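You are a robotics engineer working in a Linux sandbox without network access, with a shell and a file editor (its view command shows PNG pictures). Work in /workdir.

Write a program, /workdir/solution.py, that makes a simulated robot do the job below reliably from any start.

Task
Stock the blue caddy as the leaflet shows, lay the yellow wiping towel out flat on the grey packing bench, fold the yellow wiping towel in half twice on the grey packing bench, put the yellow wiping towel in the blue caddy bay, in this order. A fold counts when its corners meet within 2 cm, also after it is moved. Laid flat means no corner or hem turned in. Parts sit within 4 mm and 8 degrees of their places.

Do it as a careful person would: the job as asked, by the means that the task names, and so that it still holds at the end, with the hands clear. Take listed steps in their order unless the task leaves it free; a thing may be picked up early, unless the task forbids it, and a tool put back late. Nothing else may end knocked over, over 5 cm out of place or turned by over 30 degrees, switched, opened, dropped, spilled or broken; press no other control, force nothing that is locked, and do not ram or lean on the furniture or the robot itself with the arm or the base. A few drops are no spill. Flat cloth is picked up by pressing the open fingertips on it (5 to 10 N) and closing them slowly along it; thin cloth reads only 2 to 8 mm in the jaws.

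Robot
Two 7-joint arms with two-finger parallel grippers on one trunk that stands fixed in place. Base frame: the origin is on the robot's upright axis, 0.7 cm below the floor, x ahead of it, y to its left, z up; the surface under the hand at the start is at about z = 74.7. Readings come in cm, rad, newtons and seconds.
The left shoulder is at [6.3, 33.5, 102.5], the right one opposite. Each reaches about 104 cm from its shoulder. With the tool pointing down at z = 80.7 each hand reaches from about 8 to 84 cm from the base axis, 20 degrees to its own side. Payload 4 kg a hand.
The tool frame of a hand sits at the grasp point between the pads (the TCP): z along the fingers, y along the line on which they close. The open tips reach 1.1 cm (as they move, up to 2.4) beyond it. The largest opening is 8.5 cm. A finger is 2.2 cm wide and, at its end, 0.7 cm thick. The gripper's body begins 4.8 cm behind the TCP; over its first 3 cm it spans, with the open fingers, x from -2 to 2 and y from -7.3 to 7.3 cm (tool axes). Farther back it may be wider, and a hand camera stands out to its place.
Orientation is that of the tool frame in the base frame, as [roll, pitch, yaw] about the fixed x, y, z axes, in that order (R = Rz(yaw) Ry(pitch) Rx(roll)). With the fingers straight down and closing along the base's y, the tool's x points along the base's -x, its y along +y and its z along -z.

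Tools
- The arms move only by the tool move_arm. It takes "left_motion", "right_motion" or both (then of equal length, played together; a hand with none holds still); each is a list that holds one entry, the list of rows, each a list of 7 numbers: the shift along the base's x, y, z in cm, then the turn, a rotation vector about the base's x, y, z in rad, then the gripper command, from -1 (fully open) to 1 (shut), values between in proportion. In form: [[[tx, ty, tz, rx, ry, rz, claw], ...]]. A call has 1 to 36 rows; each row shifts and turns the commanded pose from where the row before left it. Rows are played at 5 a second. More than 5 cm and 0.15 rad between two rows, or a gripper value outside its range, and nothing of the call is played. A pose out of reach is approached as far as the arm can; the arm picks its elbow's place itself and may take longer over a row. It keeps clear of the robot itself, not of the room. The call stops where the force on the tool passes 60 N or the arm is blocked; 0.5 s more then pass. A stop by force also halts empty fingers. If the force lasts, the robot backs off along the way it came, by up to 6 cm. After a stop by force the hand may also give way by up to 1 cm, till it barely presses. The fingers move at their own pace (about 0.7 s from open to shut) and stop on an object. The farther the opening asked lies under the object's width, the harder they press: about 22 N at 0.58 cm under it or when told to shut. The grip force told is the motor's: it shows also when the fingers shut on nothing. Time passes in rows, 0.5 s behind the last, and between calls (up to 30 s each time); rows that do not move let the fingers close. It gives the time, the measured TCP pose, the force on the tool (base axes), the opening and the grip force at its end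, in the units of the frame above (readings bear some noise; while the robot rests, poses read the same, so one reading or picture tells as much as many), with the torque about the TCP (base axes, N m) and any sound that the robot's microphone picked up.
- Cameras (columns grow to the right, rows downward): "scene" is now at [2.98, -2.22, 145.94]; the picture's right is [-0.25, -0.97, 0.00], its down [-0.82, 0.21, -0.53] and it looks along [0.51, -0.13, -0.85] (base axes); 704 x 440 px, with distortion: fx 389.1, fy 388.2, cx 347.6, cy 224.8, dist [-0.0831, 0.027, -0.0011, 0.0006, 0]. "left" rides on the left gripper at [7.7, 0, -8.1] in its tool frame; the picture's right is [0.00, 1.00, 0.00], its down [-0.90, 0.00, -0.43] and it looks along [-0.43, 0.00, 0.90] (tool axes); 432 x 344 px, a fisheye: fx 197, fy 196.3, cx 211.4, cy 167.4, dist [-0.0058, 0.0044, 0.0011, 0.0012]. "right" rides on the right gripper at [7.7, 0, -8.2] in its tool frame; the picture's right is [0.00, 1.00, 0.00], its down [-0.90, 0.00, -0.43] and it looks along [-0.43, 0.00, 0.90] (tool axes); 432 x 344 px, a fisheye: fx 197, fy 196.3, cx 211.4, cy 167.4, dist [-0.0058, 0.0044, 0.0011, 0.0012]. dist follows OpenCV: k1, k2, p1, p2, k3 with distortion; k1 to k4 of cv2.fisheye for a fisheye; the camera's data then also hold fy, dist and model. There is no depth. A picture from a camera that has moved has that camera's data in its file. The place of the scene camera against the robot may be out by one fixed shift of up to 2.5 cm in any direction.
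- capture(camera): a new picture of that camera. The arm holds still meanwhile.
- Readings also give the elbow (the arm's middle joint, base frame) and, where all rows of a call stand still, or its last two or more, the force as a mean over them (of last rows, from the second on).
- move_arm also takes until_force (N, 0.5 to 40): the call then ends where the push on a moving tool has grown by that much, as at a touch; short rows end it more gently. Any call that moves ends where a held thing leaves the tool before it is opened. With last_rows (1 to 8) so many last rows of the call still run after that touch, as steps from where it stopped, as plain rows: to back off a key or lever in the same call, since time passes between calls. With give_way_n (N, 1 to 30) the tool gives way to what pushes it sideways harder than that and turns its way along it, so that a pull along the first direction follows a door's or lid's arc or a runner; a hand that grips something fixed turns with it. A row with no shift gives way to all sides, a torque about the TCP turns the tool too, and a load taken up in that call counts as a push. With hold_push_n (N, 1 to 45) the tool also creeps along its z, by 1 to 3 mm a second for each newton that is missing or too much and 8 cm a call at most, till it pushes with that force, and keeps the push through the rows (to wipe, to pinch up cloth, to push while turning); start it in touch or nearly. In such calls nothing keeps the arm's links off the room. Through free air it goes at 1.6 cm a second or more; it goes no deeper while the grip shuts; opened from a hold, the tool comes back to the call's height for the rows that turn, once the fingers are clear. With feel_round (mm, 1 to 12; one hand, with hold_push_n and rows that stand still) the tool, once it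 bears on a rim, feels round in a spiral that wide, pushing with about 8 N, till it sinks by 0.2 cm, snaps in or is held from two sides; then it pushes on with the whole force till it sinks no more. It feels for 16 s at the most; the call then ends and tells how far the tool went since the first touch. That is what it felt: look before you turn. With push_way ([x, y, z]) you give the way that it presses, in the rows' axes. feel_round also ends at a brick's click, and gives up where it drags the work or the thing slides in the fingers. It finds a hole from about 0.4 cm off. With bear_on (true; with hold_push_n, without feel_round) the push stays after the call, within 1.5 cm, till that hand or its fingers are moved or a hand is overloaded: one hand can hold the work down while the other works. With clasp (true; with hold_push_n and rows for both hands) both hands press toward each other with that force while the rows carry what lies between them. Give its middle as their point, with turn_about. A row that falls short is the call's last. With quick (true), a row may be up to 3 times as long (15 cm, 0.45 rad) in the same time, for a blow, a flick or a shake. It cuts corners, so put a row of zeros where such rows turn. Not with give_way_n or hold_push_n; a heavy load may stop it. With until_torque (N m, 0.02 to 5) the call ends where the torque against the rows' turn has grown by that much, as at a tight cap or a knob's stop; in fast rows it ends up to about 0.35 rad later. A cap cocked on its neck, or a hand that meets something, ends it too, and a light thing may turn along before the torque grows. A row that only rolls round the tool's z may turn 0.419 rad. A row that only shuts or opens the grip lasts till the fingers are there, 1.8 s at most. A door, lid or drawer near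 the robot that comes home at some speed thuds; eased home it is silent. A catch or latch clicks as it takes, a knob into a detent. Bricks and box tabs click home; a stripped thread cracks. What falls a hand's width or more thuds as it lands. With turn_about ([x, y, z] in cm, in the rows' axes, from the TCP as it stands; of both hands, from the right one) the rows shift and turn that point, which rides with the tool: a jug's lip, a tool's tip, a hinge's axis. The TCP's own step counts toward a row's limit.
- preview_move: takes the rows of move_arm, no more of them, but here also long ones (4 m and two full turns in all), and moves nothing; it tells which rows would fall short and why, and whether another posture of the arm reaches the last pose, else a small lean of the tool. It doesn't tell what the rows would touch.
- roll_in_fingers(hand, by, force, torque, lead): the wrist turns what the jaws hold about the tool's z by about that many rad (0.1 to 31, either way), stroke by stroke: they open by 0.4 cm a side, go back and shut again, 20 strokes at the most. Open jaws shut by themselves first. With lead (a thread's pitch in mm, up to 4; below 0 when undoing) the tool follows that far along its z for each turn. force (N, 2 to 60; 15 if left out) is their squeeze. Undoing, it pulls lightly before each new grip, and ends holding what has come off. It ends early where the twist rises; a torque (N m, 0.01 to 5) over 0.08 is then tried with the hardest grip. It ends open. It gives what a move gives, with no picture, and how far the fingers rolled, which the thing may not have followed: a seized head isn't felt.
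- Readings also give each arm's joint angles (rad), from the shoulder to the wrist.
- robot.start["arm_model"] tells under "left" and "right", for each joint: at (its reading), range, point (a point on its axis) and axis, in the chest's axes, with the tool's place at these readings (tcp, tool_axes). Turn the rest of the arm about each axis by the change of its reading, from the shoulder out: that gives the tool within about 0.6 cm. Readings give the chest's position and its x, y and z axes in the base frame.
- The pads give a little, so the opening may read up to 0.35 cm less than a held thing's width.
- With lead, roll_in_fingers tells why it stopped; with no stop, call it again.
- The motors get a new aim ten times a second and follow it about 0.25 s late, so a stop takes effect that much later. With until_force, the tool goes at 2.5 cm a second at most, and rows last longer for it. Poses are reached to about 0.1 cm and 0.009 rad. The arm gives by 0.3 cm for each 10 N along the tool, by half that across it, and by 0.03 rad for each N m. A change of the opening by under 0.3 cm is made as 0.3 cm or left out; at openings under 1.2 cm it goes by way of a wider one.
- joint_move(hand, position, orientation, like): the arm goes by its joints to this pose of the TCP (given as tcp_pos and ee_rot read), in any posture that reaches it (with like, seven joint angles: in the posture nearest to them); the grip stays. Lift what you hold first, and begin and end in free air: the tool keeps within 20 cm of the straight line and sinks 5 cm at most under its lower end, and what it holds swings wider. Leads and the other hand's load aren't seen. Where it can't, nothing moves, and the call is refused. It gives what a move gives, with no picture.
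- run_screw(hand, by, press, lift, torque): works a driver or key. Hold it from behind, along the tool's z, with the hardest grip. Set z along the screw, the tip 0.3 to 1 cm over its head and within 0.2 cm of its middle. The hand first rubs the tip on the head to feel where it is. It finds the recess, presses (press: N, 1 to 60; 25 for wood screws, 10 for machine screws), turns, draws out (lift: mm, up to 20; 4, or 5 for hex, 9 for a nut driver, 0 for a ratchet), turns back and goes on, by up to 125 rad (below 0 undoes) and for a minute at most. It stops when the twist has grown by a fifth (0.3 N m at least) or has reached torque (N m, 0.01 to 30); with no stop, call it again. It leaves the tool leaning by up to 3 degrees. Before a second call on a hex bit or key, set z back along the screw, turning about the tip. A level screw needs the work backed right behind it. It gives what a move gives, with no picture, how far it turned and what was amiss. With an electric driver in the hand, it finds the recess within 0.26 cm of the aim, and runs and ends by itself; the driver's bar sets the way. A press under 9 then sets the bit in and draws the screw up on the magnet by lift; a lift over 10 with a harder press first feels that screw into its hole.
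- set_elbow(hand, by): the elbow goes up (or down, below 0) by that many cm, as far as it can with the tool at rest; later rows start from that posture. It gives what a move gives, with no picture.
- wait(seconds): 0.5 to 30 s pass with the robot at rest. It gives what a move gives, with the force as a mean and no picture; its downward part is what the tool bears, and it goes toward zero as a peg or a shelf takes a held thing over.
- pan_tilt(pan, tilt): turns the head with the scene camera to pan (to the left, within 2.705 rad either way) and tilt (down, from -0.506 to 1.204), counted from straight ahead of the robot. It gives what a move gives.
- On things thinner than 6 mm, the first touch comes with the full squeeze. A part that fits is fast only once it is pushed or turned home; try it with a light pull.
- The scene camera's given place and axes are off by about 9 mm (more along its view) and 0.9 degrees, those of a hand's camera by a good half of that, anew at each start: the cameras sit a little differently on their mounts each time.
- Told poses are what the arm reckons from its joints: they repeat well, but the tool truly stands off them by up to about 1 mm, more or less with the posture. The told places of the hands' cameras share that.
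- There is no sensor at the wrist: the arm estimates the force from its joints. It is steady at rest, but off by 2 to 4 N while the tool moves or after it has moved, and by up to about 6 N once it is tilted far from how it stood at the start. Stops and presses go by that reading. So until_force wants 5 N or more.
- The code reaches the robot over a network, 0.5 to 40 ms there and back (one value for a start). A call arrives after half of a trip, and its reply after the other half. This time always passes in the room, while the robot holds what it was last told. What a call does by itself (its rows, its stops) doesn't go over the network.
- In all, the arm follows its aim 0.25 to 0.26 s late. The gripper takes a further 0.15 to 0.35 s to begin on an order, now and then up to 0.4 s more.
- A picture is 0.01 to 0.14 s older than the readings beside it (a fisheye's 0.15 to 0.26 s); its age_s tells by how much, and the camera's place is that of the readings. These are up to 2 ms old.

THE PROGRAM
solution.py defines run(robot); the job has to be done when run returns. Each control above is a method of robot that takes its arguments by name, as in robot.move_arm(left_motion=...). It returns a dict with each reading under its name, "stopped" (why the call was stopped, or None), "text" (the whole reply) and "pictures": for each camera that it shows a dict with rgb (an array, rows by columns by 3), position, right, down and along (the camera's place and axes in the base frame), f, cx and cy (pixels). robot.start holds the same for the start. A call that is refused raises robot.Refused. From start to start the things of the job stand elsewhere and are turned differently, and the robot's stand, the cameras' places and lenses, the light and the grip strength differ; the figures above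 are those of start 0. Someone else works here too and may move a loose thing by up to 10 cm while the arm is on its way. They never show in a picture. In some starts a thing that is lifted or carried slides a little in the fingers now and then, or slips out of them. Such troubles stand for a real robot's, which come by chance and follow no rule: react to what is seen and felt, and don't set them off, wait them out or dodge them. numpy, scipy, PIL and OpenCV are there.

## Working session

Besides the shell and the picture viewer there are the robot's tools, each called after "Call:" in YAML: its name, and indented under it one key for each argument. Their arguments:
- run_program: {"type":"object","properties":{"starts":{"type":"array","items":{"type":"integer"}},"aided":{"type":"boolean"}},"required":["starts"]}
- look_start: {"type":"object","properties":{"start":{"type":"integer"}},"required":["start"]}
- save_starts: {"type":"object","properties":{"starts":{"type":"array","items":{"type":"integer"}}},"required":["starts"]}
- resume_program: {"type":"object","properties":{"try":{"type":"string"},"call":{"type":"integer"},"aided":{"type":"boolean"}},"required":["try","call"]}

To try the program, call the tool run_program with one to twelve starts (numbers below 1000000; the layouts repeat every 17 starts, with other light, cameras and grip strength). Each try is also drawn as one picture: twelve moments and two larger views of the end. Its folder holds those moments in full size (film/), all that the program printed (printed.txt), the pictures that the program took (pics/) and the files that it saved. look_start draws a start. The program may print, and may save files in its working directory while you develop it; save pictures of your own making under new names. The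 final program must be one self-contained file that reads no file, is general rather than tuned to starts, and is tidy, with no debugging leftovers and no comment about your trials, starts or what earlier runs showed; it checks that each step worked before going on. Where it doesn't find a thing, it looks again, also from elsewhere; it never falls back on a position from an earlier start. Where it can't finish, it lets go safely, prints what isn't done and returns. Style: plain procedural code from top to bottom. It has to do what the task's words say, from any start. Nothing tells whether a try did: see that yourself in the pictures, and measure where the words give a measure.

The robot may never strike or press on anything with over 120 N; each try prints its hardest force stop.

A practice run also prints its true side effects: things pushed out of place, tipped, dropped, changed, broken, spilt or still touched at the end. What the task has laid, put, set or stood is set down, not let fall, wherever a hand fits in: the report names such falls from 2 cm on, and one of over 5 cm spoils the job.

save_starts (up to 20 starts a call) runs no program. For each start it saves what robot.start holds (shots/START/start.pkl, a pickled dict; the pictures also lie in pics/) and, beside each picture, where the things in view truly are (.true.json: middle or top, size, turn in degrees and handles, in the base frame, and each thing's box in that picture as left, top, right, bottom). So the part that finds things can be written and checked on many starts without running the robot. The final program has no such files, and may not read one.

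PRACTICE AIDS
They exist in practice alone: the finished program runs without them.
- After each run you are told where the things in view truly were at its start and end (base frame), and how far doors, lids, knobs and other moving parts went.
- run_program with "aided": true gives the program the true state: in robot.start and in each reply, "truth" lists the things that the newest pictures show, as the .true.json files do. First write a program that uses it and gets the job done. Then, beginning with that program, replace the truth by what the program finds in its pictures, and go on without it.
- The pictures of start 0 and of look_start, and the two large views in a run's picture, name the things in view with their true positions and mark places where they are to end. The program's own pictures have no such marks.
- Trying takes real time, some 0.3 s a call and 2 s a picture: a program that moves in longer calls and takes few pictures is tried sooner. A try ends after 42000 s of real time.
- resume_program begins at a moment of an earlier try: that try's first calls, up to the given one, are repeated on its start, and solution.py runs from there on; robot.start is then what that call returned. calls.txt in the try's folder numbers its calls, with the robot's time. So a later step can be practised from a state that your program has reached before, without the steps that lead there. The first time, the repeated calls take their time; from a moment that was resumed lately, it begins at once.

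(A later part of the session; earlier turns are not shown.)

Call:
run_program:
  starts: [81,166,171,175,178,179,180,181,182,183,184,185]
  aided: true

```text
start 81: the program ran to its end; ended at 1805 s after 730 calls; force stops 0; side effects: none; picture: runs/073_start81/film.png
truly, at the start (base frame, cm): soda wash bottle middle [96.1, -5.8, 80.5], turned -30.0 degrees; top-up water bottle middle [108.2, -8.5, 81.5], turned 10.0 degrees; terminal grease tub middle [87.0, 13.5, 78.0], turned -123.0 degrees; bulb hydrometer middle [82.8, 7.2, 82.5], turned -123.0 degrees; spare fuse tube middle [80.3, 17.9, 78.6], turned -123.0 degrees; plus post adapter middle [65.5, 21.2, 77.2], turned 120.0 degrees; minus post adapter middle [72.0, 28.2, 77.2], turned 151.0 degrees; terminal brush middle [69.5, 16.0, 79.6], turned -123.0 degrees; yellow wiping towel middle [56.3, -27.7, 76.7], its own corners [[52.8, -29.9, 75.1], [48.5, -21.1, 75.1], [58.1, -18.6, 77.0], [57.3, -42.6, 75.1]], 30% lying open; grey packing bench top [66.0, -47.4, 74.8], turned -123.0 degrees; blue caddy bay top [65.6, -2.7, 75.3], turned -123.0 degrees; blue work t-shirt middle [38.9, -55.1, 78.9], its own corners (two of the hem, then the upper outer ends) [[50.0, -46.2, 74.9], [40.4, -56.2, 74.9], [37.3, -43.8, 75.0], [49.3, -53.6, 74.9]], the middle of its top edge [30.5, -66.3, 75.7], 13% lying open
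truly, at the end (base frame, cm): soda wash bottle middle [79.8, -15.1, 81.0], turned -30.0 degrees; top-up water bottle middle [85.4, -6.7, 82.0], turned 11.0 degrees; terminal grease tub middle [76.8, -19.6, 78.0], turned -139.0 degrees; bulb hydrometer middle [82.3, -11.2, 82.5], turned -123.0 degrees; spare fuse tube middle [72.0, -16.5, 78.6], turned -168.0 degrees; plus post adapter middle [80.6, -3.5, 77.7], turned 121.0 degrees; minus post adapter middle [77.8, -7.7, 77.7], turned 121.0 degrees; terminal brush middle [74.9, -12.1, 79.6], turned -124.0 degrees; yellow wiping towel middle [65.8, -1.8, 76.4], its own corners [[67.4, -13.1, 76.1], [67.4, -12.4, 75.6], [67.2, -12.1, 77.3], [66.5, -13.6, 77.0]], 27% lying open; grey packing bench top [66.0, -47.4, 74.8], turned -123.0 degrees; blue caddy bay top [65.6, -2.7, 75.3], turned -123.0 degrees; supplies stand middle [81.6, 12.5, 75.7], turned -123.0 degrees; blue call-out caddy middle [70.1, -5.7, 76.6], turned -123.0 degrees; blue work t-shirt middle [37.8, -54.0, 78.3], its own corners (two of the hem, then the upper outer ends) [[50.3, -45.8, 74.9], [40.1, -56.1, 75.0], [37.1, -43.6, 75.0], [49.3, -53.6, 74.9]], the middle of its top edge [30.5, -66.3, 75.7], 14% lying open
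towel: the right hand did not get the towel; looking again
towel: the left hand did not get the towel; looking again
The caddy is stocked, and the towel lies folded in its bay.

start 166: the program ran to its end; ended at 1128 s after 478 calls; force stops 0; side effects: none; picture: runs/073_start166/film.png
truly, at the start (base frame, cm): soda wash bottle middle [96.1, -5.8, 80.4], turned -30.0 degrees; top-up water bottle middle [108.2, -8.5, 81.4], turned 10.0 degrees; terminal grease tub middle [87.0, 13.5, 77.9], turned -123.0 degrees; bulb hydrometer middle [82.8, 7.2, 82.4], turned -123.0 degrees; spare fuse tube middle [80.3, 17.9, 78.5], turned -123.0 degrees; plus post adapter middle [65.5, 21.2, 77.1], turned 120.0 degrees; minus post adapter middle [72.0, 28.2, 77.1], turned 151.0 degrees; terminal brush middle [69.5, 16.0, 79.5], turned -123.0 degrees; yellow wiping towel middle [56.3, -27.7, 76.6], its own corners [[52.8, -29.9, 75.0], [48.5, -21.1, 75.0], [58.1, -18.6, 76.9], [57.3, -42.6, 75.0]], 30% lying open; grey packing bench top [66.0, -47.4, 74.7], turned -123.0 degrees; blue caddy bay top [65.6, -2.7, 75.2], turned -123.0 degrees; blue work t-shirt middle [38.9, -55.1, 78.8], its own corners (two of the hem, then the upper outer ends) [[50.0, -46.2, 74.8], [40.4, -56.2, 74.8], [37.3, -43.8, 74.9], [49.3, -53.6, 74.8]], the middle of its top edge [30.5, -66.3, 75.6], 13% lying open; blue call-out caddy middle [70.2, -5.7, 76.5], turned -123.0 degrees
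truly, at the end (base frame, cm): soda wash bottle middle [79.7, -15.1, 80.9], turned -30.0 degrees; top-up water bottle middle [85.3, -6.7, 81.9], turned 11.0 degrees; terminal grease tub middle [76.8, -19.4, 77.9], turned -143.0 degrees; bulb hydrometer middle [82.4, -11.0, 82.4], turned -123.0 degrees; spare fuse tube middle [72.2, -16.6, 78.5], turned -134.0 degrees; plus post adapter middle [80.6, -3.6, 77.6], turned 120.0 degrees; minus post adapter middle [77.9, -7.7, 77.6], turned 121.0 degrees; terminal brush middle [74.9, -12.2, 79.5], turned -124.0 degrees; yellow wiping towel middle [65.9, -1.2, 76.4], its own corners [[66.2, -12.1, 75.5], [66.7, -12.7, 76.1], [66.4, -12.7, 76.7], [66.7, -11.9, 77.2]], 25% lying open; grey packing bench top [66.0, -47.4, 74.7], turned -123.0 degrees; blue caddy bay top [65.6, -2.7, 75.2], turned -123.0 degrees; supplies stand middle [81.6, 12.5, 75.6], turned -123.0 degrees; blue call-out caddy middle [70.2, -5.7, 76.5], turned -123.0 degrees; blue work t-shirt middle [38.9, -55.1, 78.8], its own corners (two of the hem, then the upper outer ends) [[48.8, -44.8, 74.9], [40.4, -56.2, 74.8], [37.3, -43.8, 74.9], [49.3, -53.6, 74.8]], the middle of its top edge [30.5, -66.3, 75.6], 13% lying open
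The caddy is stocked, and the towel lies folded in its bay.

start 171: the program ran to its end; ended at 1082 s after 480 calls; force stops 0; side effects: none; picture: runs/073_start171/film.png
truly, at the start (base frame, cm): soda wash bottle middle [75.7, 31.9, 79.4], turned -1.0 degrees; top-up water bottle middle [59.7, 31.7, 80.9], turned -95.0 degrees; terminal grease tub middle [68.9, 35.6, 76.3], turned -80.0 degrees; bulb hydrometer middle [51.7, 32.3, 81.3], turned -95.0 degrees; spare fuse tube middle [31.2, 40.6, 77.0], turned 42.0 degrees; plus post adapter middle [43.8, 33.0, 76.5], turned -95.0 degrees; minus post adapter middle [59.3, 39.2, 76.5], turned 116.0 degrees; terminal brush middle [28.6, 31.9, 77.9], turned 28.0 degrees; yellow wiping towel middle [45.1, -10.9, 75.5], its own corners [[43.1, -14.6, 73.9], [35.1, -8.9, 73.9], [42.4, -2.1, 75.9], [53.1, -23.5, 73.9]], 30% lying open; grey packing bench top [63.1, -23.7, 73.6], turned -95.0 degrees; blue caddy bay top [41.3, 15.4, 74.1], turned -95.0 degrees; supplies stand middle [48.1, 36.5, 74.6], turned -95.0 degrees; blue call-out caddy middle [46.8, 15.0, 75.4], turned -95.0 degrees; blue work t-shirt middle [43.0, -43.3, 77.7], its own corners (two of the hem, then the upper outer ends) [[48.5, -30.2, 73.8], [44.8, -43.5, 73.7], [36.1, -34.2, 73.9], [51.4, -37.1, 73.7]], the middle of its top edge [41.0, -57.2, 74.5], 13% lying open
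truly, at the end (base frame, cm): soda wash bottle middle [59.6, 11.3, 79.9], turned 14.0 degrees; top-up water bottle middle [60.7, 21.4, 80.9], turned -95.0 degrees; terminal grease tub middle [59.4, 6.2, 76.8], turned -75.0 degrees; bulb hydrometer middle [60.0, 16.1, 81.3], turned -95.0 degrees; spare fuse tube middle [53.7, 6.6, 77.5], turned 73.0 degrees; plus post adapter middle [55.0, 22.1, 76.5], turned -95.0 degrees; minus post adapter middle [54.6, 17.0, 76.5], turned 117.0 degrees; terminal brush middle [54.1, 11.7, 78.4], turned -46.0 degrees; yellow wiping towel middle [40.5, 16.9, 75.3], its own corners [[47.2, 8.2, 74.4], [47.7, 7.7, 75.0], [46.7, 7.0, 75.5], [46.2, 8.2, 77.0]], 27% lying open; grey packing bench top [63.1, -23.7, 73.6], turned -95.0 degrees; blue caddy bay top [41.4, 15.5, 74.1], turned -95.0 degrees; blue work t-shirt middle [43.0, -43.3, 77.7], its own corners (two of the hem, then the upper outer ends) [[48.6, -30.0, 73.8], [44.8, -43.5, 73.7], [36.1, -34.2, 73.8], [51.4, -37.1, 73.7]], the middle of its top edge [41.0, -57.2, 74.5], 13% lying open; supplies stand middle [48.1, 36.5, 74.6], turned -95.0 degrees; blue call-out caddy middle [46.8, 15.1, 75.4], turned -95.0 degrees
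The caddy is stocked, and the towel lies folded in its bay.

start 175: the program ran to its end; ended at 1752 s after 731 calls; force stops 0; side effects: none; picture: runs/073_start175/film.png
truly, at the start (base frame, cm): soda wash bottle middle [75.1, 48.1, 80.5], turned -31.0 degrees; top-up water bottle middle [63.2, 50.7, 82.0], turned -77.0 degrees; terminal grease tub middle [53.7, 56.3, 78.0], turned -77.0 degrees; bulb hydrometer middle [70.4, 63.5, 82.0], turned 100.0 degrees; spare fuse tube middle [34.7, 43.6, 78.1], turned -173.0 degrees; plus post adapter middle [47.6, 47.1, 77.7], turned -77.0 degrees; minus post adapter middle [38.1, 52.7, 77.7], turned -77.0 degrees; terminal brush middle [32.7, 51.7, 79.1], turned -46.0 degrees; yellow wiping towel middle [62.3, 5.6, 76.7], its own corners [[61.5, 1.5, 75.0], [52.2, 4.5, 75.0], [57.0, 13.2, 77.0], [73.8, -3.9, 75.0]], 30% lying open; grey packing bench top [83.3, -1.0, 74.8], turned -77.0 degrees; blue caddy bay top [50.6, 29.6, 75.3], turned -77.0 degrees; supplies stand middle [50.6, 51.7, 75.7], turned -77.0 degrees; blue call-out caddy middle [55.9, 30.8, 76.6], turned -77.0 degrees
truly, at the end (base frame, cm): soda wash bottle middle [69.5, 31.2, 81.0], turned 29.0 degrees; top-up water bottle middle [67.1, 41.2, 82.0], turned -77.0 degrees; terminal grease tub middle [70.7, 26.1, 78.0], turned -66.0 degrees; bulb hydrometer middle [68.4, 35.9, 82.5], turned 100.0 degrees; spare fuse tube middle [65.2, 25.0, 78.6], turned -174.0 degrees; plus post adapter middle [61.6, 40.0, 77.7], turned -73.0 degrees; minus post adapter middle [62.7, 35.2, 77.7], turned 178.0 degrees; terminal brush middle [64.1, 30.0, 79.6], turned -45.0 degrees; yellow wiping towel middle [49.0, 31.1,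 76.5], its own corners [[57.4, 24.0, 75.6], [58.2, 24.1, 76.2], [57.5, 23.5, 76.8], [57.3, 24.5, 77.4]], 26% lying open; grey packing bench top [83.3, -1.0, 74.8], turned -77.0 degrees; blue caddy bay top [50.6, 29.6, 75.3], turned -77.0 degrees; supplies stand middle [50.6, 51.7, 75.7], turned -77.0 degrees; blue call-out caddy middle [55.9, 30.8, 76.6], turned -77.0 degrees; blue work t-shirt middle [70.2, -25.8, 78.8], its own corners (two of the hem, then the upper outer ends) [[70.0, -11.3, 75.0], [72.0, -25.5, 74.9], [60.8, -19.2, 74.9], [76.3, -17.3, 74.9]], the middle of its top edge [72.5, -39.6, 75.7], 13% lying open
plus adapter: the fingers lost their hold; looking again
towel: it does not lie evenly folded in the bay; beginning anew
The caddy is stocked, and the towel lies folded in its bay.

start 178: the program ran to its end; ended at 1165 s after 501 calls; force stops 0; side effects: none; picture: runs/073_start178/film.png
truly, at the start (base frame, cm): soda wash bottle middle [63.9, 48.8, 80.5], turned -86.0 degrees; top-up water bottle middle [64.4, 41.2, 81.5], turned -86.0 degrees; terminal grease tub middle [80.9, 45.9, 76.9], turned 164.0 degrees; bulb hydrometer middle [55.9, 46.9, 81.9], turned -62.0 degrees; spare fuse tube middle [55.7, 53.1, 77.6], turned -132.0 degrees; plus post adapter middle [35.9, 35.6, 76.6], turned -1.0 degrees; minus post adapter middle [72.6, 45.9, 76.6], turned -85.0 degrees; terminal brush middle [34.4, 47.5, 78.5], turned 51.0 degrees; yellow wiping towel middle [56.2, -3.1, 76.1], its own corners [[54.8, -7.0, 74.5], [46.0, -2.5, 74.5], [52.2, 5.2, 76.5], [66.0, -14.4, 74.5]], 30% lying open; grey packing bench top [75.9, -13.0, 74.2], turned -86.0 degrees; blue caddy bay top [48.6, 22.4, 74.7], turned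 -86.0 degrees; supplies stand middle [52.2, 44.2, 75.2], turned -86.0 degrees; blue call-out caddy middle [54.0, 22.8, 76.0], turned -86.0 degrees; blue work t-shirt middle [58.9, -35.5, 78.3], its own corners (two of the hem, then the upper outer ends) [[62.4, -21.7, 74.4], [60.7, -35.4, 74.3], [50.7, -27.4, 74.5], [66.3, -28.1, 74.3]], the middle of its top edge [58.9, -49.5, 75.1], 13% lying open
truly, at the end (base frame, cm): soda wash bottle middle [67.4, 21.0, 80.5], turned -86.0 degrees; top-up water bottle middle [66.7, 31.1, 81.5], turned -87.0 degrees; terminal grease tub middle [67.8, 15.6, 77.4], turned 172.0 degrees; bulb hydrometer middle [67.0, 25.8, 81.9], turned -62.0 degrees; spare fuse tube middle [62.1, 15.3, 78.1], turned 168.0 degrees; plus post adapter middle [61.2, 30.8, 77.1], turned -46.0 degrees; minus post adapter middle [61.5, 25.9, 77.1], turned -86.0 degrees; terminal brush middle [61.7, 20.6, 79.0], turned 36.0 degrees; yellow wiping towel middle [48.0, 24.6, 76.0], its own corners [[56.3, 17.7, 76.7], [55.5, 16.9, 75.0], [55.9, 16.8, 75.6], [56.2, 16.3, 76.1]], 26% lying open; grey packing bench top [75.9, -13.0, 74.2], turned -86.0 degrees; blue caddy bay top [48.6, 22.4, 74.7], turned -86.0 degrees; supplies stand middle [52.2, 44.2, 75.2], turned -86.0 degrees; blue call-out caddy middle [54.0, 22.8, 76.0], turned -86.0 degrees; blue work t-shirt middle [58.9, -35.4, 78.3], its own corners (two of the hem, then the upper outer ends) [[63.5, -21.9, 74.4], [60.7, -35.4, 74.3], [50.7, -27.4, 74.4], [66.3, -28.1, 74.3]], the middle of its top edge [58.9, -49.5, 75.1], 13% lying open
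The caddy is stocked, and the towel lies folded in its bay.

start 179: the program ran to its end; ended at 1409 s after 590 calls; force stops 0; side effects: none; picture: runs/073_start179/film.png
truly, at the start (base frame, cm): soda wash bottle middle [77.8, 36.7, 80.4], turned -174.0 degrees; top-up water bottle middle [56.4, 43.9, 81.9], turned -90.0 degrees; terminal grease tub middle [48.4, 51.4, 77.9], turned -90.0 degrees; bulb hydrometer middle [73.3, 42.8, 81.9], turned 78.0 degrees; spare fuse tube middle [26.9, 55.9, 78.0], turned 176.0 degrees; plus post adapter middle [40.4, 43.8, 77.6], turned -90.0 degrees; minus post adapter middle [46.9, 56.5, 77.1], turned -132.0 degrees; terminal brush middle [26.0, 43.6, 79.0], turned 118.0 degrees; yellow wiping towel middle [45.8, 0.1, 76.6], its own corners [[44.1, -3.7, 75.0], [35.7, 1.3, 75.0], [42.3, 8.6, 76.9], [54.9, -11.7, 75.0]], 30% lying open; grey packing bench top [64.9, -10.9, 74.7], turned -90.0 degrees; blue caddy bay top [39.6, 26.0, 75.2], turned -90.0 degrees; supplies stand middle [44.4, 47.6, 75.6], turned -90.0 degrees; blue call-out caddy middle [45.1, 26.1, 76.5], turned -90.0 degrees; blue work t-shirt middle [46.7, -32.4, 78.8], its own corners (two of the hem, then the upper outer ends) [[51.0, -18.8, 74.9], [48.5, -32.4, 74.8], [39.0, -23.8, 74.9], [54.5, -25.4, 74.8]], the middle of its top edge [45.9, -46.3, 75.6], 13% lying open
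truly, at the end (base frame, cm): soda wash bottle middle [58.4, 23.6, 80.9], turned -159.0 degrees; top-up water bottle middle [58.2, 33.7, 81.9], turned -92.0 degrees; terminal grease tub middle [58.4, 18.2, 77.9], turned -91.0 degrees; bulb hydrometer middle [58.2, 28.4, 82.4], turned 78.0 degrees; spare fuse tube middle [52.8, 18.3, 78.5], turned 122.0 degrees; plus post adapter middle [52.5, 33.8, 77.6], turned -88.0 degrees; minus post adapter middle [52.6, 28.7, 77.6], turned -177.0 degrees; terminal brush middle [52.7, 23.4, 79.5], turned 29.0 degrees; yellow wiping towel middle [39.6, 27.6, 76.5], its own corners [[47.2, 20.2, 77.2], [47.0, 18.8, 76.7], [47.3, 19.2, 76.0], [46.6, 19.5, 75.5]], 25% lying open; grey packing bench top [64.9, -10.9, 74.7], turned -90.0 degrees; blue caddy bay top [39.6, 26.0, 75.2], turned -90.0 degrees; blue work t-shirt middle [46.7, -32.4, 78.8], its own corners (two of the hem, then the upper outer ends) [[50.7, -18.8, 74.9], [48.5, -32.4, 74.8], [39.0, -23.8, 74.9], [54.5, -25.4, 74.8]], the middle of its top edge [45.9, -46.3, 75.6], 13% lying open; supplies stand middle [44.4, 47.6, 75.6], turned -90.0 degrees; blue call-out caddy middle [45.1, 26.1, 76.5], turned -90.0 degrees; folded blue t-shirt middle [69.7, -63.1, 77.6], turned -88.0 degrees; folded blue t-shirt middle [71.4, -62.6, 75.6], turned -91.0 degrees
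towel: its second fold is not even; beginning anew
The caddy is stocked, and the towel lies folded in its bay.

start 180: the program ran to its end; ended at 894 s after 402 calls; force stops 0; side effects: none; picture: runs/073_start180/film.png
truly, at the start (base frame, cm): soda wash bottle middle [76.3, 36.5, 79.5], turned 17.0 degrees; top-up water bottle middle [94.6, 39.1, 80.0], turned 15.0 degrees; terminal grease tub middle [70.2, 45.9, 76.4], turned -104.0 degrees; bulb hydrometer middle [68.5, 38.5, 80.9], turned -104.0 degrees; spare fuse tube middle [62.5, 47.8, 77.1], turned -104.0 degrees; plus post adapter middle [86.0, 26.8, 75.6], turned -28.0 degrees; minus post adapter middle [56.2, 53.9, 75.6], turned -24.0 degrees; terminal brush middle [46.7, 44.0, 77.5], turned -177.0 degrees; yellow wiping towel middle [55.3, -3.2, 75.1], its own corners [[52.7, -6.5, 73.5], [45.8, 0.3, 73.5], [53.9, 5.9, 75.5], [61.3, -16.9, 73.5]], 30% lying open; grey packing bench top [71.1, -18.5, 73.2], turned -104.0 degrees; blue caddy bay top [55.6, 23.4, 73.7], turned -104.0 degrees; supplies stand middle [65.5, 43.2, 74.2], turned -104.0 degrees; blue work t-shirt middle [48.3, -34.9, 77.3], its own corners (two of the hem, then the upper outer ends) [[55.7, -22.8, 73.4], [50.0, -35.4, 73.4], [42.9, -24.8, 73.5], [57.5, -30.0, 73.3]], the middle of its top edge [44.2, -48.3, 74.1], 13% lying open; blue call-out caddy middle [60.9, 22.2, 75.0], turned -104.0 degrees
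truly, at the end (base frame, cm): soda wash bottle middle [73.2, 16.4, 79.5], turned 17.0 degrees; top-up water bottle middle [75.6, 26.6, 80.5], turned -46.0 degrees; terminal grease tub middle [71.8, 11.3, 76.4], turned -110.0 degrees; bulb hydrometer middle [74.2, 21.1, 80.9], turned -104.0 degrees; spare fuse tube middle [66.4, 12.7, 77.1], turned -103.0 degrees; plus post adapter middle [70.1, 27.7, 76.1], turned -28.0 degrees; minus post adapter middle [68.9, 22.8, 76.1], turned -68.0 degrees; terminal brush middle [67.7, 17.7, 78.0], turned -177.0 degrees; yellow wiping towel middle [54.7, 25.0, 74.9], its own corners [[59.1, 14.6, 74.0], [59.3, 14.3, 74.6], [58.6, 14.3, 75.2], [58.7, 15.3, 75.9]], 26% lying open; grey packing bench top [71.1, -18.5, 73.2], turned -104.0 degrees; blue caddy bay top [55.6, 23.5, 73.7], turned -103.0 degrees; blue work t-shirt middle [48.3, -34.9, 77.3], its own corners (two of the hem, then the upper outer ends) [[55.3, -22.7, 73.4], [50.0, -35.4, 73.4], [42.9, -24.8, 73.5], [57.5, -30.0, 73.3]], the middle of its top edge [44.2, -48.3, 74.1], 13% lying open; supplies stand middle [65.5, 43.2, 74.2], turned -104.0 degrees; blue call-out caddy middle [60.9, 22.2, 75.0], turned -103.0 degrees; folded blue t-shirt middle [63.1, -70.3, 76.2], turned -102.0 degrees
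The caddy is stocked, and the towel lies folded in its bay.

start 181: the program ran to its end; ended at 944 s after 436 calls; force stops 0; side effects: none; picture: runs/073_start181/film.png
truly, at the start (base frame, cm): soda wash bottle middle [65.2, 55.4, 80.2], turned 165.0 degrees; top-up water bottle middle [75.6, 47.4, 81.2], turned -157.0 degrees; terminal grease tub middle [49.4, 51.3, 77.6], turned -78.0 degrees; bulb hydrometer middle [50.9, 43.8, 82.1], turned -78.0 degrees; spare fuse tube middle [41.5, 49.6, 78.3], turned -78.0 degrees; plus post adapter middle [33.6, 48.1, 77.3], turned -24.0 degrees; minus post adapter middle [29.5, 52.3, 76.8], turned -100.0 degrees; terminal brush middle [35.2, 40.6, 79.2], turned -78.0 degrees; yellow wiping towel middle [55.6, 0.5, 76.3], its own corners [[54.6, -3.5, 74.7], [45.4, -0.2, 74.7], [50.5, 8.3, 76.7], [66.7, -9.4, 74.7]], 30% lying open; grey packing bench top [76.3, -6.8, 74.4], turned -79.0 degrees; blue caddy bay top [44.8, 24.9, 74.9], turned -79.0 degrees; supplies stand middle [46.2, 46.7, 75.4], turned -78.0 degrees; blue call-out caddy middle [50.2, 26.0, 76.2], turned -79.0 degrees; blue work t-shirt middle [62.3, -31.2, 78.5], its own corners (two of the hem, then the upper outer ends) [[64.0, -17.1, 74.6], [64.1, -30.9, 74.6], [53.2, -24.3, 74.7], [68.7, -22.9, 74.5]], the middle of its top edge [64.1, -45.1, 75.3], 13% lying open
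truly, at the end (base frame, cm): soda wash bottle middle [63.7, 25.9, 80.7], turned 165.0 degrees; top-up water bottle middle [61.7, 36.1, 81.7], turned -172.0 degrees; terminal grease tub middle [64.8, 20.6, 77.6], turned -75.0 degrees; bulb hydrometer middle [62.7, 30.6, 82.1], turned -72.0 degrees; spare fuse tube middle [59.1, 19.7, 78.3], turned -77.0 degrees; plus post adapter middle [56.2, 34.8, 77.3], turned -54.0 degrees; minus post adapter middle [57.1, 29.9, 77.3], turned -145.0 degrees; terminal brush middle [58.1, 24.8, 79.2], turned -78.0 degrees; yellow wiping towel middle [44.1, 27.0, 76.2], its own corners [[53.1, 21.1, 76.9], [52.4, 20.0, 75.2], [52.6, 19.7, 75.8], [53.0, 19.4, 76.3]], 26% lying open; grey packing bench top [76.3, -6.8, 74.4], turned -79.0 degrees; blue caddy bay top [44.8, 24.9, 74.9], turned -79.0 degrees; supplies stand middle [46.2, 46.7, 75.4], turned -78.0 degrees; blue call-out caddy middle [50.2, 26.0, 76.2], turned -79.0 degrees; blue work t-shirt middle [62.3, -31.2, 78.5], its own corners (two of the hem, then the upper outer ends) [[63.2, -17.1, 74.6], [64.1, -30.9, 74.6], [53.1, -24.2, 74.6], [68.7, -22.9, 74.5]], the middle of its top edge [64.1, -45.1, 75.3], 13% lying open
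The caddy is stocked, and the towel lies folded in its bay.

start 182: the program ran to its end; ended at 1323 s after 548 calls; force stops 0; side effects: none; picture: runs/073_start182/film.png
truly, at the start (base frame, cm): soda wash bottle middle [43.7, 60.8, 80.7], turned 48.0 degrees; top-up water bottle middle [53.3, 54.8, 81.7], turned -78.0 degrees; terminal grease tub middle [71.3, 58.2, 77.2], turned 114.0 degrees; bulb hydrometer middle [35.6, 59.2, 82.2], turned -9.0 degrees; spare fuse tube middle [61.3, 64.2, 77.8], turned 97.0 degrees; plus post adapter middle [37.6, 51.5, 77.4], turned -78.0 degrees; minus post adapter middle [24.8, 45.1, 76.9], turned -7.0 degrees; terminal brush middle [22.9, 56.1, 78.8], turned 116.0 degrees; yellow wiping towel middle [51.5, 9.8, 76.4], its own corners [[50.6, 5.7, 74.8], [41.3, 8.9, 74.8], [46.3, 17.5, 76.7], [62.7, 0.0, 74.8]], 30% lying open; grey packing bench top [72.4, 2.8, 74.5], turned -78.0 degrees; blue caddy bay top [40.3, 34.0, 75.0], turned -78.0 degrees; supplies stand middle [40.8, 56.1, 75.4], turned -78.0 degrees; blue call-out caddy middle [45.7, 35.1, 76.3], turned -78.0 degrees; blue work t-shirt middle [58.7, -21.9, 78.6], its own corners (two of the hem, then the upper outer ends) [[60.3, -7.7, 74.6], [60.5, -21.5, 74.6], [49.5, -15.0, 74.7], [65.0, -13.5, 74.6]], the middle of its top edge [60.8, -35.7, 75.4], 13% lying open
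truly, at the end (base frame, cm): soda wash bottle middle [59.1, 35.3, 80.7], turned 48.0 degrees; top-up water bottle middle [56.9, 45.2, 81.7], turned -78.0 degrees; terminal grease tub middle [60.2, 30.0, 77.7], turned 113.0 degrees; bulb hydrometer middle [58.2, 39.9, 82.2], turned -10.0 degrees; spare fuse tube middle [54.8, 28.9, 78.3], turned 96.0 degrees; plus post adapter middle [51.5, 44.1, 77.4], turned -78.0 degrees; minus post adapter middle [52.5, 39.2, 77.4], turned -97.0 degrees; terminal brush middle [53.6, 34.1, 79.3], turned 100.0 degrees; yellow wiping towel middle [39.5, 36.1, 76.2], its own corners [[48.2, 30.0, 77.0], [47.8, 29.2, 75.3], [48.3, 29.1, 75.8], [48.4, 28.7, 76.4]], 25% lying open; grey packing bench top [72.4, 2.8, 74.5], turned -78.0 degrees; blue caddy bay top [40.3, 34.0, 75.0], turned -78.0 degrees; supplies stand middle [40.8, 56.1, 75.4], turned -78.0 degrees; blue call-out caddy middle [45.7, 35.1, 76.3], turned -78.0 degrees; blue work t-shirt middle [58.7, -21.8, 78.6], its own corners (two of the hem, then the upper outer ends) [[58.0, -7.8, 74.6], [60.5, -21.5, 74.6], [49.5, -15.0, 74.7], [65.0, -13.5, 74.6]], the middle of its top edge [60.8, -35.7, 75.4], 13% lying open
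The caddy is stocked, and the towel lies folded in its bay.

start 183: the program ran to its end; ended at 1044 s after 445 calls; force stops 0; side effects: none; picture: runs/073_start183/film.png
truly, at the start (base frame, cm): soda wash bottle middle [96.1, -5.8, 79.7], turned -30.0 degrees; top-up water bottle middle [108.2, -8.5, 80.7], turned 10.0 degrees; terminal grease tub middle [87.0, 13.5, 77.2], turned -123.0 degrees; bulb hydrometer middle [82.8, 7.2, 81.7], turned -123.0 degrees; spare fuse tube middle [80.3, 17.9, 77.8], turned -123.0 degrees; plus post adapter middle [65.5, 21.2, 76.4], turned 120.0 degrees; minus post adapter middle [72.0, 28.2, 76.4], turned 151.0 degrees; terminal brush middle [69.5, 16.0, 78.8], turned -123.0 degrees; yellow wiping towel middle [56.3, -27.7, 75.9], its own corners [[52.8, -29.9, 74.3], [48.5, -21.1, 74.3], [58.1, -18.6, 76.2], [57.3, -42.5, 74.3]], 30% lying open; grey packing bench top [66.0, -47.4, 74.0], turned -123.0 degrees; blue caddy bay top [65.6, -2.7, 74.5], turned -123.0 degrees; blue work t-shirt middle [39.0, -55.1, 78.1], its own corners (two of the hem, then the upper outer ends) [[50.1, -46.2, 74.1], [40.4, -56.1, 74.1], [37.3, -43.7, 74.2], [49.3, -53.6, 74.1]], the middle of its top edge [30.6, -66.3, 74.9], 13% lying open; blue call-out caddy middle [70.2, -5.7, 75.8], turned -123.0 degrees; supplies stand middle [81.6, 12.6, 74.9], turned -123.0 degrees
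truly, at the end (base frame, cm): soda wash bottle middle [79.7, -15.0, 80.2], turned -29.0 degrees; top-up water bottle middle [85.4, -6.6, 81.2], turned 10.0 degrees; terminal grease tub middle [76.7, -19.5, 77.2], turned -146.0 degrees; bulb hydrometer middle [82.4, -11.0, 81.7], turned -124.0 degrees; spare fuse tube middle [72.2, -16.6, 77.8], turned -135.0 degrees; plus post adapter middle [80.8, -3.5, 76.9], turned 120.0 degrees; minus post adapter middle [78.1, -7.6, 76.9], turned 121.0 degrees; terminal brush middle [75.1, -12.2, 78.8], turned -123.0 degrees; yellow wiping towel middle [67.0, -2.1, 75.7], its own corners [[71.5, -11.6, 74.8], [71.6, -12.3, 75.4], [71.2, -13.0, 76.2], [71.0, -11.9, 76.6]], 26% lying open; grey packing bench top [66.0, -47.4, 74.0], turned -123.0 degrees; blue caddy bay top [65.6, -2.6, 74.5], turned -123.0 degrees; supplies stand middle [81.6, 12.6, 74.9], turned -123.0 degrees; blue call-out caddy middle [70.2, -5.6, 75.8], turned -123.0 degrees; blue work t-shirt middle [39.0, -55.1, 78.1], its own corners (two of the hem, then the upper outer ends) [[50.2, -46.3, 74.1], [40.4, -56.1, 74.1], [37.3, -43.7, 74.2], [49.3, -53.6, 74.1]], the middle of its top edge [30.6, -66.3, 74.9], 13% lying open
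The caddy is stocked, and the towel lies folded in its bay.

start 184: the program ran to its end; ended at 1014 s after 474 calls; force stops 0; side effects: none; picture: runs/073_start184/film.png
truly, at the start (base frame, cm): soda wash bottle middle [59.4, 48.3, 80.4], turned 140.0 degrees; top-up water bottle middle [67.5, 47.2, 81.4], turned 36.0 degrees; terminal grease tub middle [42.8, 51.0, 77.9], turned -82.0 degrees; bulb hydrometer middle [43.9, 43.5, 82.4], turned -82.0 degrees; spare fuse tube middle [34.9, 49.9, 78.5], turned -82.0 degrees; plus post adapter middle [22.3, 47.8, 77.1], turned -115.0 degrees; minus post adapter middle [35.8, 55.2, 77.1], turned -167.0 degrees; terminal brush middle [21.5, 37.9, 79.0], turned 39.0 degrees; yellow wiping towel middle [47.0, -0.2, 76.6], its own corners [[45.9, -4.2, 75.0], [36.8, -0.4, 75.0], [42.4, 7.8, 76.9], [57.6, -10.7, 75.0]], 30% lying open; grey packing bench top [67.4, -8.6, 74.7], turned -82.0 degrees; blue caddy bay top [37.5, 24.7, 75.2], turned -82.0 degrees; supplies stand middle [39.4, 46.7, 75.6], turned -82.0 degrees; blue call-out caddy middle [42.9, 25.5, 76.5], turned -82.0 degrees
truly, at the end (base frame, cm): soda wash bottle middle [56.3, 24.7, 80.9], turned 140.0 degrees; top-up water bottle middle [54.9, 34.9, 81.9], turned 36.0 degrees; terminal grease tub middle [57.1, 19.4, 77.9], turned -86.0 degrees; bulb hydrometer middle [55.6, 29.5, 82.4], turned -82.0 degrees; spare fuse tube middle [51.4, 18.7, 78.5], turned -82.0 degrees; plus post adapter middle [49.4, 34.0, 77.6], turned 106.0 degrees; minus post adapter middle [50.0, 29.2, 77.6], turned 137.0 degrees; terminal brush middle [50.8, 23.9, 79.5], turned -79.0 degrees; yellow wiping towel middle [37.3, 25.7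, 76.3], its own corners [[46.5, 20.5, 77.4], [47.0, 19.0, 76.5], [46.8, 19.3, 75.9], [45.8, 19.2, 75.5]], 26% lying open; grey packing bench top [67.4, -8.6, 74.7], turned -82.0 degrees; blue caddy bay top [37.5, 24.7, 75.2], turned -82.0 degrees; blue work t-shirt middle [52.2, -32.2, 78.8], its own corners (two of the hem, then the upper outer ends) [[54.4, -18.3, 74.8], [54.0, -32.0, 74.8], [43.4, -24.8, 74.9], [59.0, -24.3, 74.8]], the middle of its top edge [53.3, -46.1, 75.6], 13% lying open; supplies stand middle [39.4, 46.7, 75.6], turned -82.0 degrees; blue call-out caddy middle [42.9, 25.5, 76.5], turned -82.0 degrees
The caddy is stocked, and the towel lies folded in its bay.

start 185: the program ran to its end; ended at 957 s after 413 calls; force stops 0; side effects: none; picture: runs/073_start185/film.png
truly, at the start (base frame, cm): soda wash bottle middle [89.5, 31.2, 78.8], turned -5.0 degrees; top-up water bottle middle [71.9, 26.2, 80.3], turned -98.0 degrees; terminal grease tub middle [65.0, 34.8, 76.3], turned -98.0 degrees; bulb hydrometer middle [64.0, 27.2, 80.8], turned -98.0 degrees; spare fuse tube middle [46.5, 42.1, 76.4], turned 99.0 degrees; plus post adapter middle [84.5, 33.8, 75.5], turned 145.0 degrees; minus post adapter middle [42.5, 34.7, 75.5], turned 12.0 degrees; terminal brush middle [42.0, 27.8, 77.4], turned -98.0 degrees; yellow wiping towel middle [55.2, -15.7, 75.0], its own corners [[53.0, -19.2, 73.4], [45.3, -13.1, 73.4], [52.9, -6.7, 75.3], [62.5, -28.6, 73.4]], 30% lying open; grey packing bench top [72.5, -29.3, 73.1], turned -98.0 degrees; blue caddy bay top [52.7, 10.9, 73.6], turned -98.0 degrees; blue call-out caddy middle [58.2, 10.2, 74.9], turned -98.0 degrees; supplies stand middle [60.5, 31.5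, 74.0], turned -98.0 degrees
truly, at the end (base frame, cm): soda wash bottle middle [71.2, 6.5, 79.3], turned 26.0 degrees; top-up water bottle middle [72.3, 16.5, 80.3], turned -96.0 degrees; terminal grease tub middle [70.5, 1.1, 76.3], turned -130.0 degrees; bulb hydrometer middle [71.7, 11.2, 80.8], turned -97.0 degrees; spare fuse tube middle [65.0, 1.9, 76.9], turned 70.0 degrees; plus post adapter middle [66.8, 17.3, 76.0], turned 130.0 degrees; minus post adapter middle [66.1, 12.3, 76.0], turned -17.0 degrees; terminal brush middle [65.6, 6.9, 77.9], turned -97.0 degrees; yellow wiping towel middle [51.9, 12.5, 74.7], its own corners [[57.6, 3.0, 73.9], [57.8, 2.5, 74.4], [57.5, 2.5, 75.0], [57.1, 3.6, 75.7]], 27% lying open; grey packing bench top [72.5, -29.3, 73.1], turned -98.0 degrees; blue caddy bay top [52.9, 11.2, 73.6], turned -97.0 degrees; blue work t-shirt middle [51.5, -47.9, 77.2], its own corners (two of the hem, then the upper outer ends) [[57.4, -35.1, 73.2], [53.2, -48.2, 73.2], [45.0, -38.4, 73.3], [60.2, -42.1, 73.2]], the middle of its top edge [48.8, -61.6, 74.0], 13% lying open; supplies stand middle [60.5, 31.5, 74.0], turned -98.0 degrees; blue call-out caddy middle [58.3, 10.6, 74.9], turned -97.0 degrees
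The caddy is stocked, and the towel lies folded in its bay.
```

```bash
cd /workdir; for f in runs/073_*/log.txt; do grep -E "^(RES [bBfn])" $f | sed "s|^RES|${f:14:3}|"; done; grep -c "measure_frame -> False" runs/073_*/log.txt | grep -v ":0"; grep -h "!! NOTE" runs/073_*/log.txt | cut -c1-140 | sed 's/[0-9]\+/N/g' | sort | uniq -c | sort -rn | head
```

```text
166 f1 far (0.0 0.9) near (0.0 0.5)
166 b99 est1.6 x(-0.0 0.7 -0.9) y(0.9 0.7 0.4) z(2.1) GAP 1.6
166 B103 est1.7 x(0.3 0.4 -1.3) y(0.7 0.5 0.5) z(2.6) GAP 1.7
166 B106 est1.0 x(0.2 0.4 -0.4) y(0.7 0.5 0.3) z(2.6) GAP 0.9
171 f1 far (0.3 0.5) near (0.0 0.8)
171 b93 est3.1 x(0.3 0.9 -1.0) y(0.6 0.1 -1.2) z(3.6) GAP 2.3
171 b96 est1.7 x(0.3 1.0 -0.3) y(0.6 0.1 -0.6) z(3.0) GAP 1.5
171 B100 est2.0 x(0.3 0.7 -1.2) y(0.6 -0.0 -0.6) z(3.5) GAP 1.9
171 B103 est1.5 x(0.4 1.2 -0.2) y(0.6 -0.3 -0.8) z(3.4) GAP 1.6
171 B106 est1.5 x(0.5 1.2 0.1) y(0.5 -0.4 -1.0) z(3.4) GAP 1.6
175 f1 far (0.3 0.5) near (0.0 0.0)
175 b106 est1.9 x(0.3 1.4 -0.3) y(0.5 0.2 0.1) z(2.1) GAP 1.7
175 b109 est1.8 x(0.3 1.4 -0.3) y(0.5 0.1 0.2) z(2.1) GAP 1.6
175 B113 est1.8 x(-0.1 0.3 -1.5) y(0.5 0.2 0.5) z(2.6) GAP 1.8
175 B116 est1.8 x(0.5 1.7 0.1) y(0.4 -0.3 0.1) z(2.7) GAP 1.7
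175 f1 far (-0.2 1.0) near (0.0 0.6)
175 b139 est1.9 x(-0.2 0.8 -1.0) y(1.0 0.2 0.0) z(2.2) GAP 1.8
175 b142 est1.8 x(-0.2 0.9 -0.9) y(1.1 0.2 0.1) z(2.2) GAP 1.8
175 B146 est1.7 x(0.1 0.4 -1.1) y(0.9 0.1 -0.0) z(2.7) GAP 1.6
175 B149 est1.6 x(0.1 0.4 -1.1) y(0.9 0.1 -0.0) z(2.7) GAP 1.6
175 B152 est1.2 x(0.1 0.5 -0.5) y(0.8 -0.0 0.0) z(2.7) GAP 1.0
178 f1 far (0.6 0.3) near (0.6 0.8)
178 b100 est1.7 x(0.4 0.8 -0.6) y(0.3 0.2 -0.4) z(2.0) GAP 1.6
178 B104 est1.6 x(0.2 0.6 -1.0) y(0.4 0.7 0.7) z(2.4) GAP 1.6
178 B107 est1.7 x(0.2 0.6 -1.0) y(0.4 0.7 0.7) z(2.4) GAP 1.6
178 B110 est1.3 x(0.1 0.6 -0.7) y(0.4 0.7 0.9) z(2.4) GAP 1.4
179 f1 far (0.6 0.4) near (0.6 0.9)
179 b87 est6.0 x(0.6 4.3 3.2) y(0.4 -4.0 -5.2) z(2.0) GAP 6.2
179 f1 far (1.0 0.6) near (0.9 0.8)
179 b107 est2.2 x(0.9 1.7 -0.3) y(0.7 0.1 -0.1) z(2.1) GAP 2.0
179 b110 est2.0 x(0.9 1.8 -0.1) y(0.7 0.1 -0.1) z(2.1) GAP 1.9
179 b113 est1.9 x(1.1 1.7 -0.2) y(0.4 -0.2 0.0) z(2.1) GAP 1.9
179 b116 est1.8 x(1.1 1.8 0.0) y(0.4 -0.3 0.0) z(2.1) GAP 1.8
179 B120 est1.7 x(0.2 0.5 -1.2) y(0.7 0.4 0.5) z(2.6) GAP 1.7
179 B123 est1.7 x(0.2 0.5 -1.2) y(0.7 0.4 0.5) z(2.6) GAP 1.7
179 B126 est1.4 x(0.3 0.7 -0.7) y(0.7 0.4 0.6) z(2.6) GAP 1.4
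180 f1 far (0.3 0.4) near (0.3 0.4)
180 b90 est1.5 x(0.3 0.3 -0.5) y(0.5 0.1 -0.3) z(2.3) GAP 1.2
180 B94 est1.6 x(0.3 0.5 -0.9) y(0.3 -0.4 -0.4) z(2.8) GAP 1.5
180 B97 est1.2 x(0.2 0.4 -0.6) y(0.3 -0.4 -0.6) z(2.8) GAP 1.2
181 f1 far (0.4 0.3) near (0.5 0.5)
181 b93 est1.6 x(0.4 1.1 -0.2) y(0.3 0.4 -0.2) z(2.1) GAP 1.4
181 B97 est1.7 x(0.2 0.6 -1.2) y(0.3 0.5 0.8) z(2.5) GAP 1.8
181 B100 est1.7 x(0.2 0.6 -1.2) y(0.3 0.5 0.8) z(2.5) GAP 1.8
181 B103 est1.5 x(0.3 0.7 -0.9) y(0.1 0.5 0.9) z(2.5) GAP 1.7
182 f1 far (0.4 0.4) near (0.7 0.4)
182 b106 est1.8 x(0.4 1.0 -0.8) y(0.4 0.1 -0.4) z(2.2) GAP 1.9
182 B110 est1.6 x(0.2 0.6 -1.0) y(0.5 0.4 0.4) z(2.6) GAP 1.6
182 B113 est1.6 x(0.2 0.6 -1.0) y(0.5 0.4 0.4) z(2.6) GAP 1.6
182 B116 est1.3 x(0.2 0.6 -0.7) y(0.5 0.5 0.6) z(2.6) GAP 1.3
183 f1 far (0.4 0.1) near (0.4 0.6)
183 b93 est1.5 x(0.3 1.1 -0.5) y(0.2 0.2 -0.3) z(2.0) GAP 1.6
183 B97 est1.9 x(0.6 1.2 -0.3) y(0.4 0.5 -0.2) z(2.5) GAP 1.7
183 B100 est1.9 x(0.6 1.2 -0.3) y(0.4 0.5 -0.2) z(2.5) GAP 1.7
183 B103 est1.2 x(0.5 1.3 0.5) y(0.5 0.5 -0.3) z(2.6) GAP 1.4
184 f1 far (0.5 0.7) near (0.6 0.8)
184 b87 est2.2 x(0.4 1.1 -0.6) y(0.8 1.1 -0.2) z(2.3) GAP 2.1
184 b90 est1.9 x(0.5 1.0 -0.3) y(0.8 1.0 -0.2) z(2.3) GAP 1.8
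184 b93 est2.0 x(0.7 1.3 -0.5) y(0.6 0.6 0.1) z(2.3) GAP 1.9
184 b96 est1.8 x(0.7 1.4 -0.3) y(0.7 0.6 0.2) z(2.3) GAP 1.7
184 B100 est2.1 x(0.0 0.3 -1.7) y(1.0 1.2 0.8) z(2.8) GAP 2.0
184 B103 est2.1 x(0.0 0.3 -1.7) y(1.0 1.2 0.8) z(2.8) GAP 2.0
184 B106 est1.9 x(0.1 0.3 -1.5) y(0.9 1.2 0.8) z(2.7) GAP 1.8
184 B109 est1.9 x(0.1 0.3 -1.5) y(0.9 1.2 0.8) z(2.7) GAP 1.8
184 B112 est1.7 x(0.0 0.4 -1.2) y(1.0 1.2 0.9) z(2.8) GAP 1.6
185 f1 far (0.4 0.6) near (0.4 0.7)
185 b90 est1.5 x(0.3 0.4 -0.9) y(0.5 0.3 0.1) z(2.4) GAP 1.3
185 B94 est1.9 x(0.6 0.6 -1.1) y(0.3 -0.0 -0.3) z(2.8) GAP 1.7
185 B97 est1.4 x(0.5 0.5 -0.5) y(0.3 -0.0 -0.6) z(2.8) GAP 1.3
81/ f1 far (0.9 0.2) near (0.9 0.8)
81/ b131 est1.7 x(0.9 1.7 -0.1) y(0.2 -0.3 -1.1) z(2.2) GAP 1.9
81/ B135 est1.8 x(0.5 1.3 -0.6) y(0.3 -0.2 -0.5) z(2.7) GAP 2.0
81/ B138 est1.6 x(0.5 1.2 -0.6) y(0.3 -0.0 -0.2) z(2.7) GAP 1.8
81/ B141 est1.5 x(0.6 1.5 -0.1) y(0.4 -0.1 -0.3) z(2.7) GAP 1.7
     11 !! NOTE N stopped in row N (left hand): the held thing left the tool; the commanded pose is now the measured one
     11 !! NOTE N right hand out of reach, approached as far as the arm can: row N
     10 !! NOTE N left hand out of reach, approached as far as the arm can: row N
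      3 !! NOTE N right hand out of reach, approached as far as the arm can: row N (row N: joint N at its end (N is at the shoulder); short by N.
```

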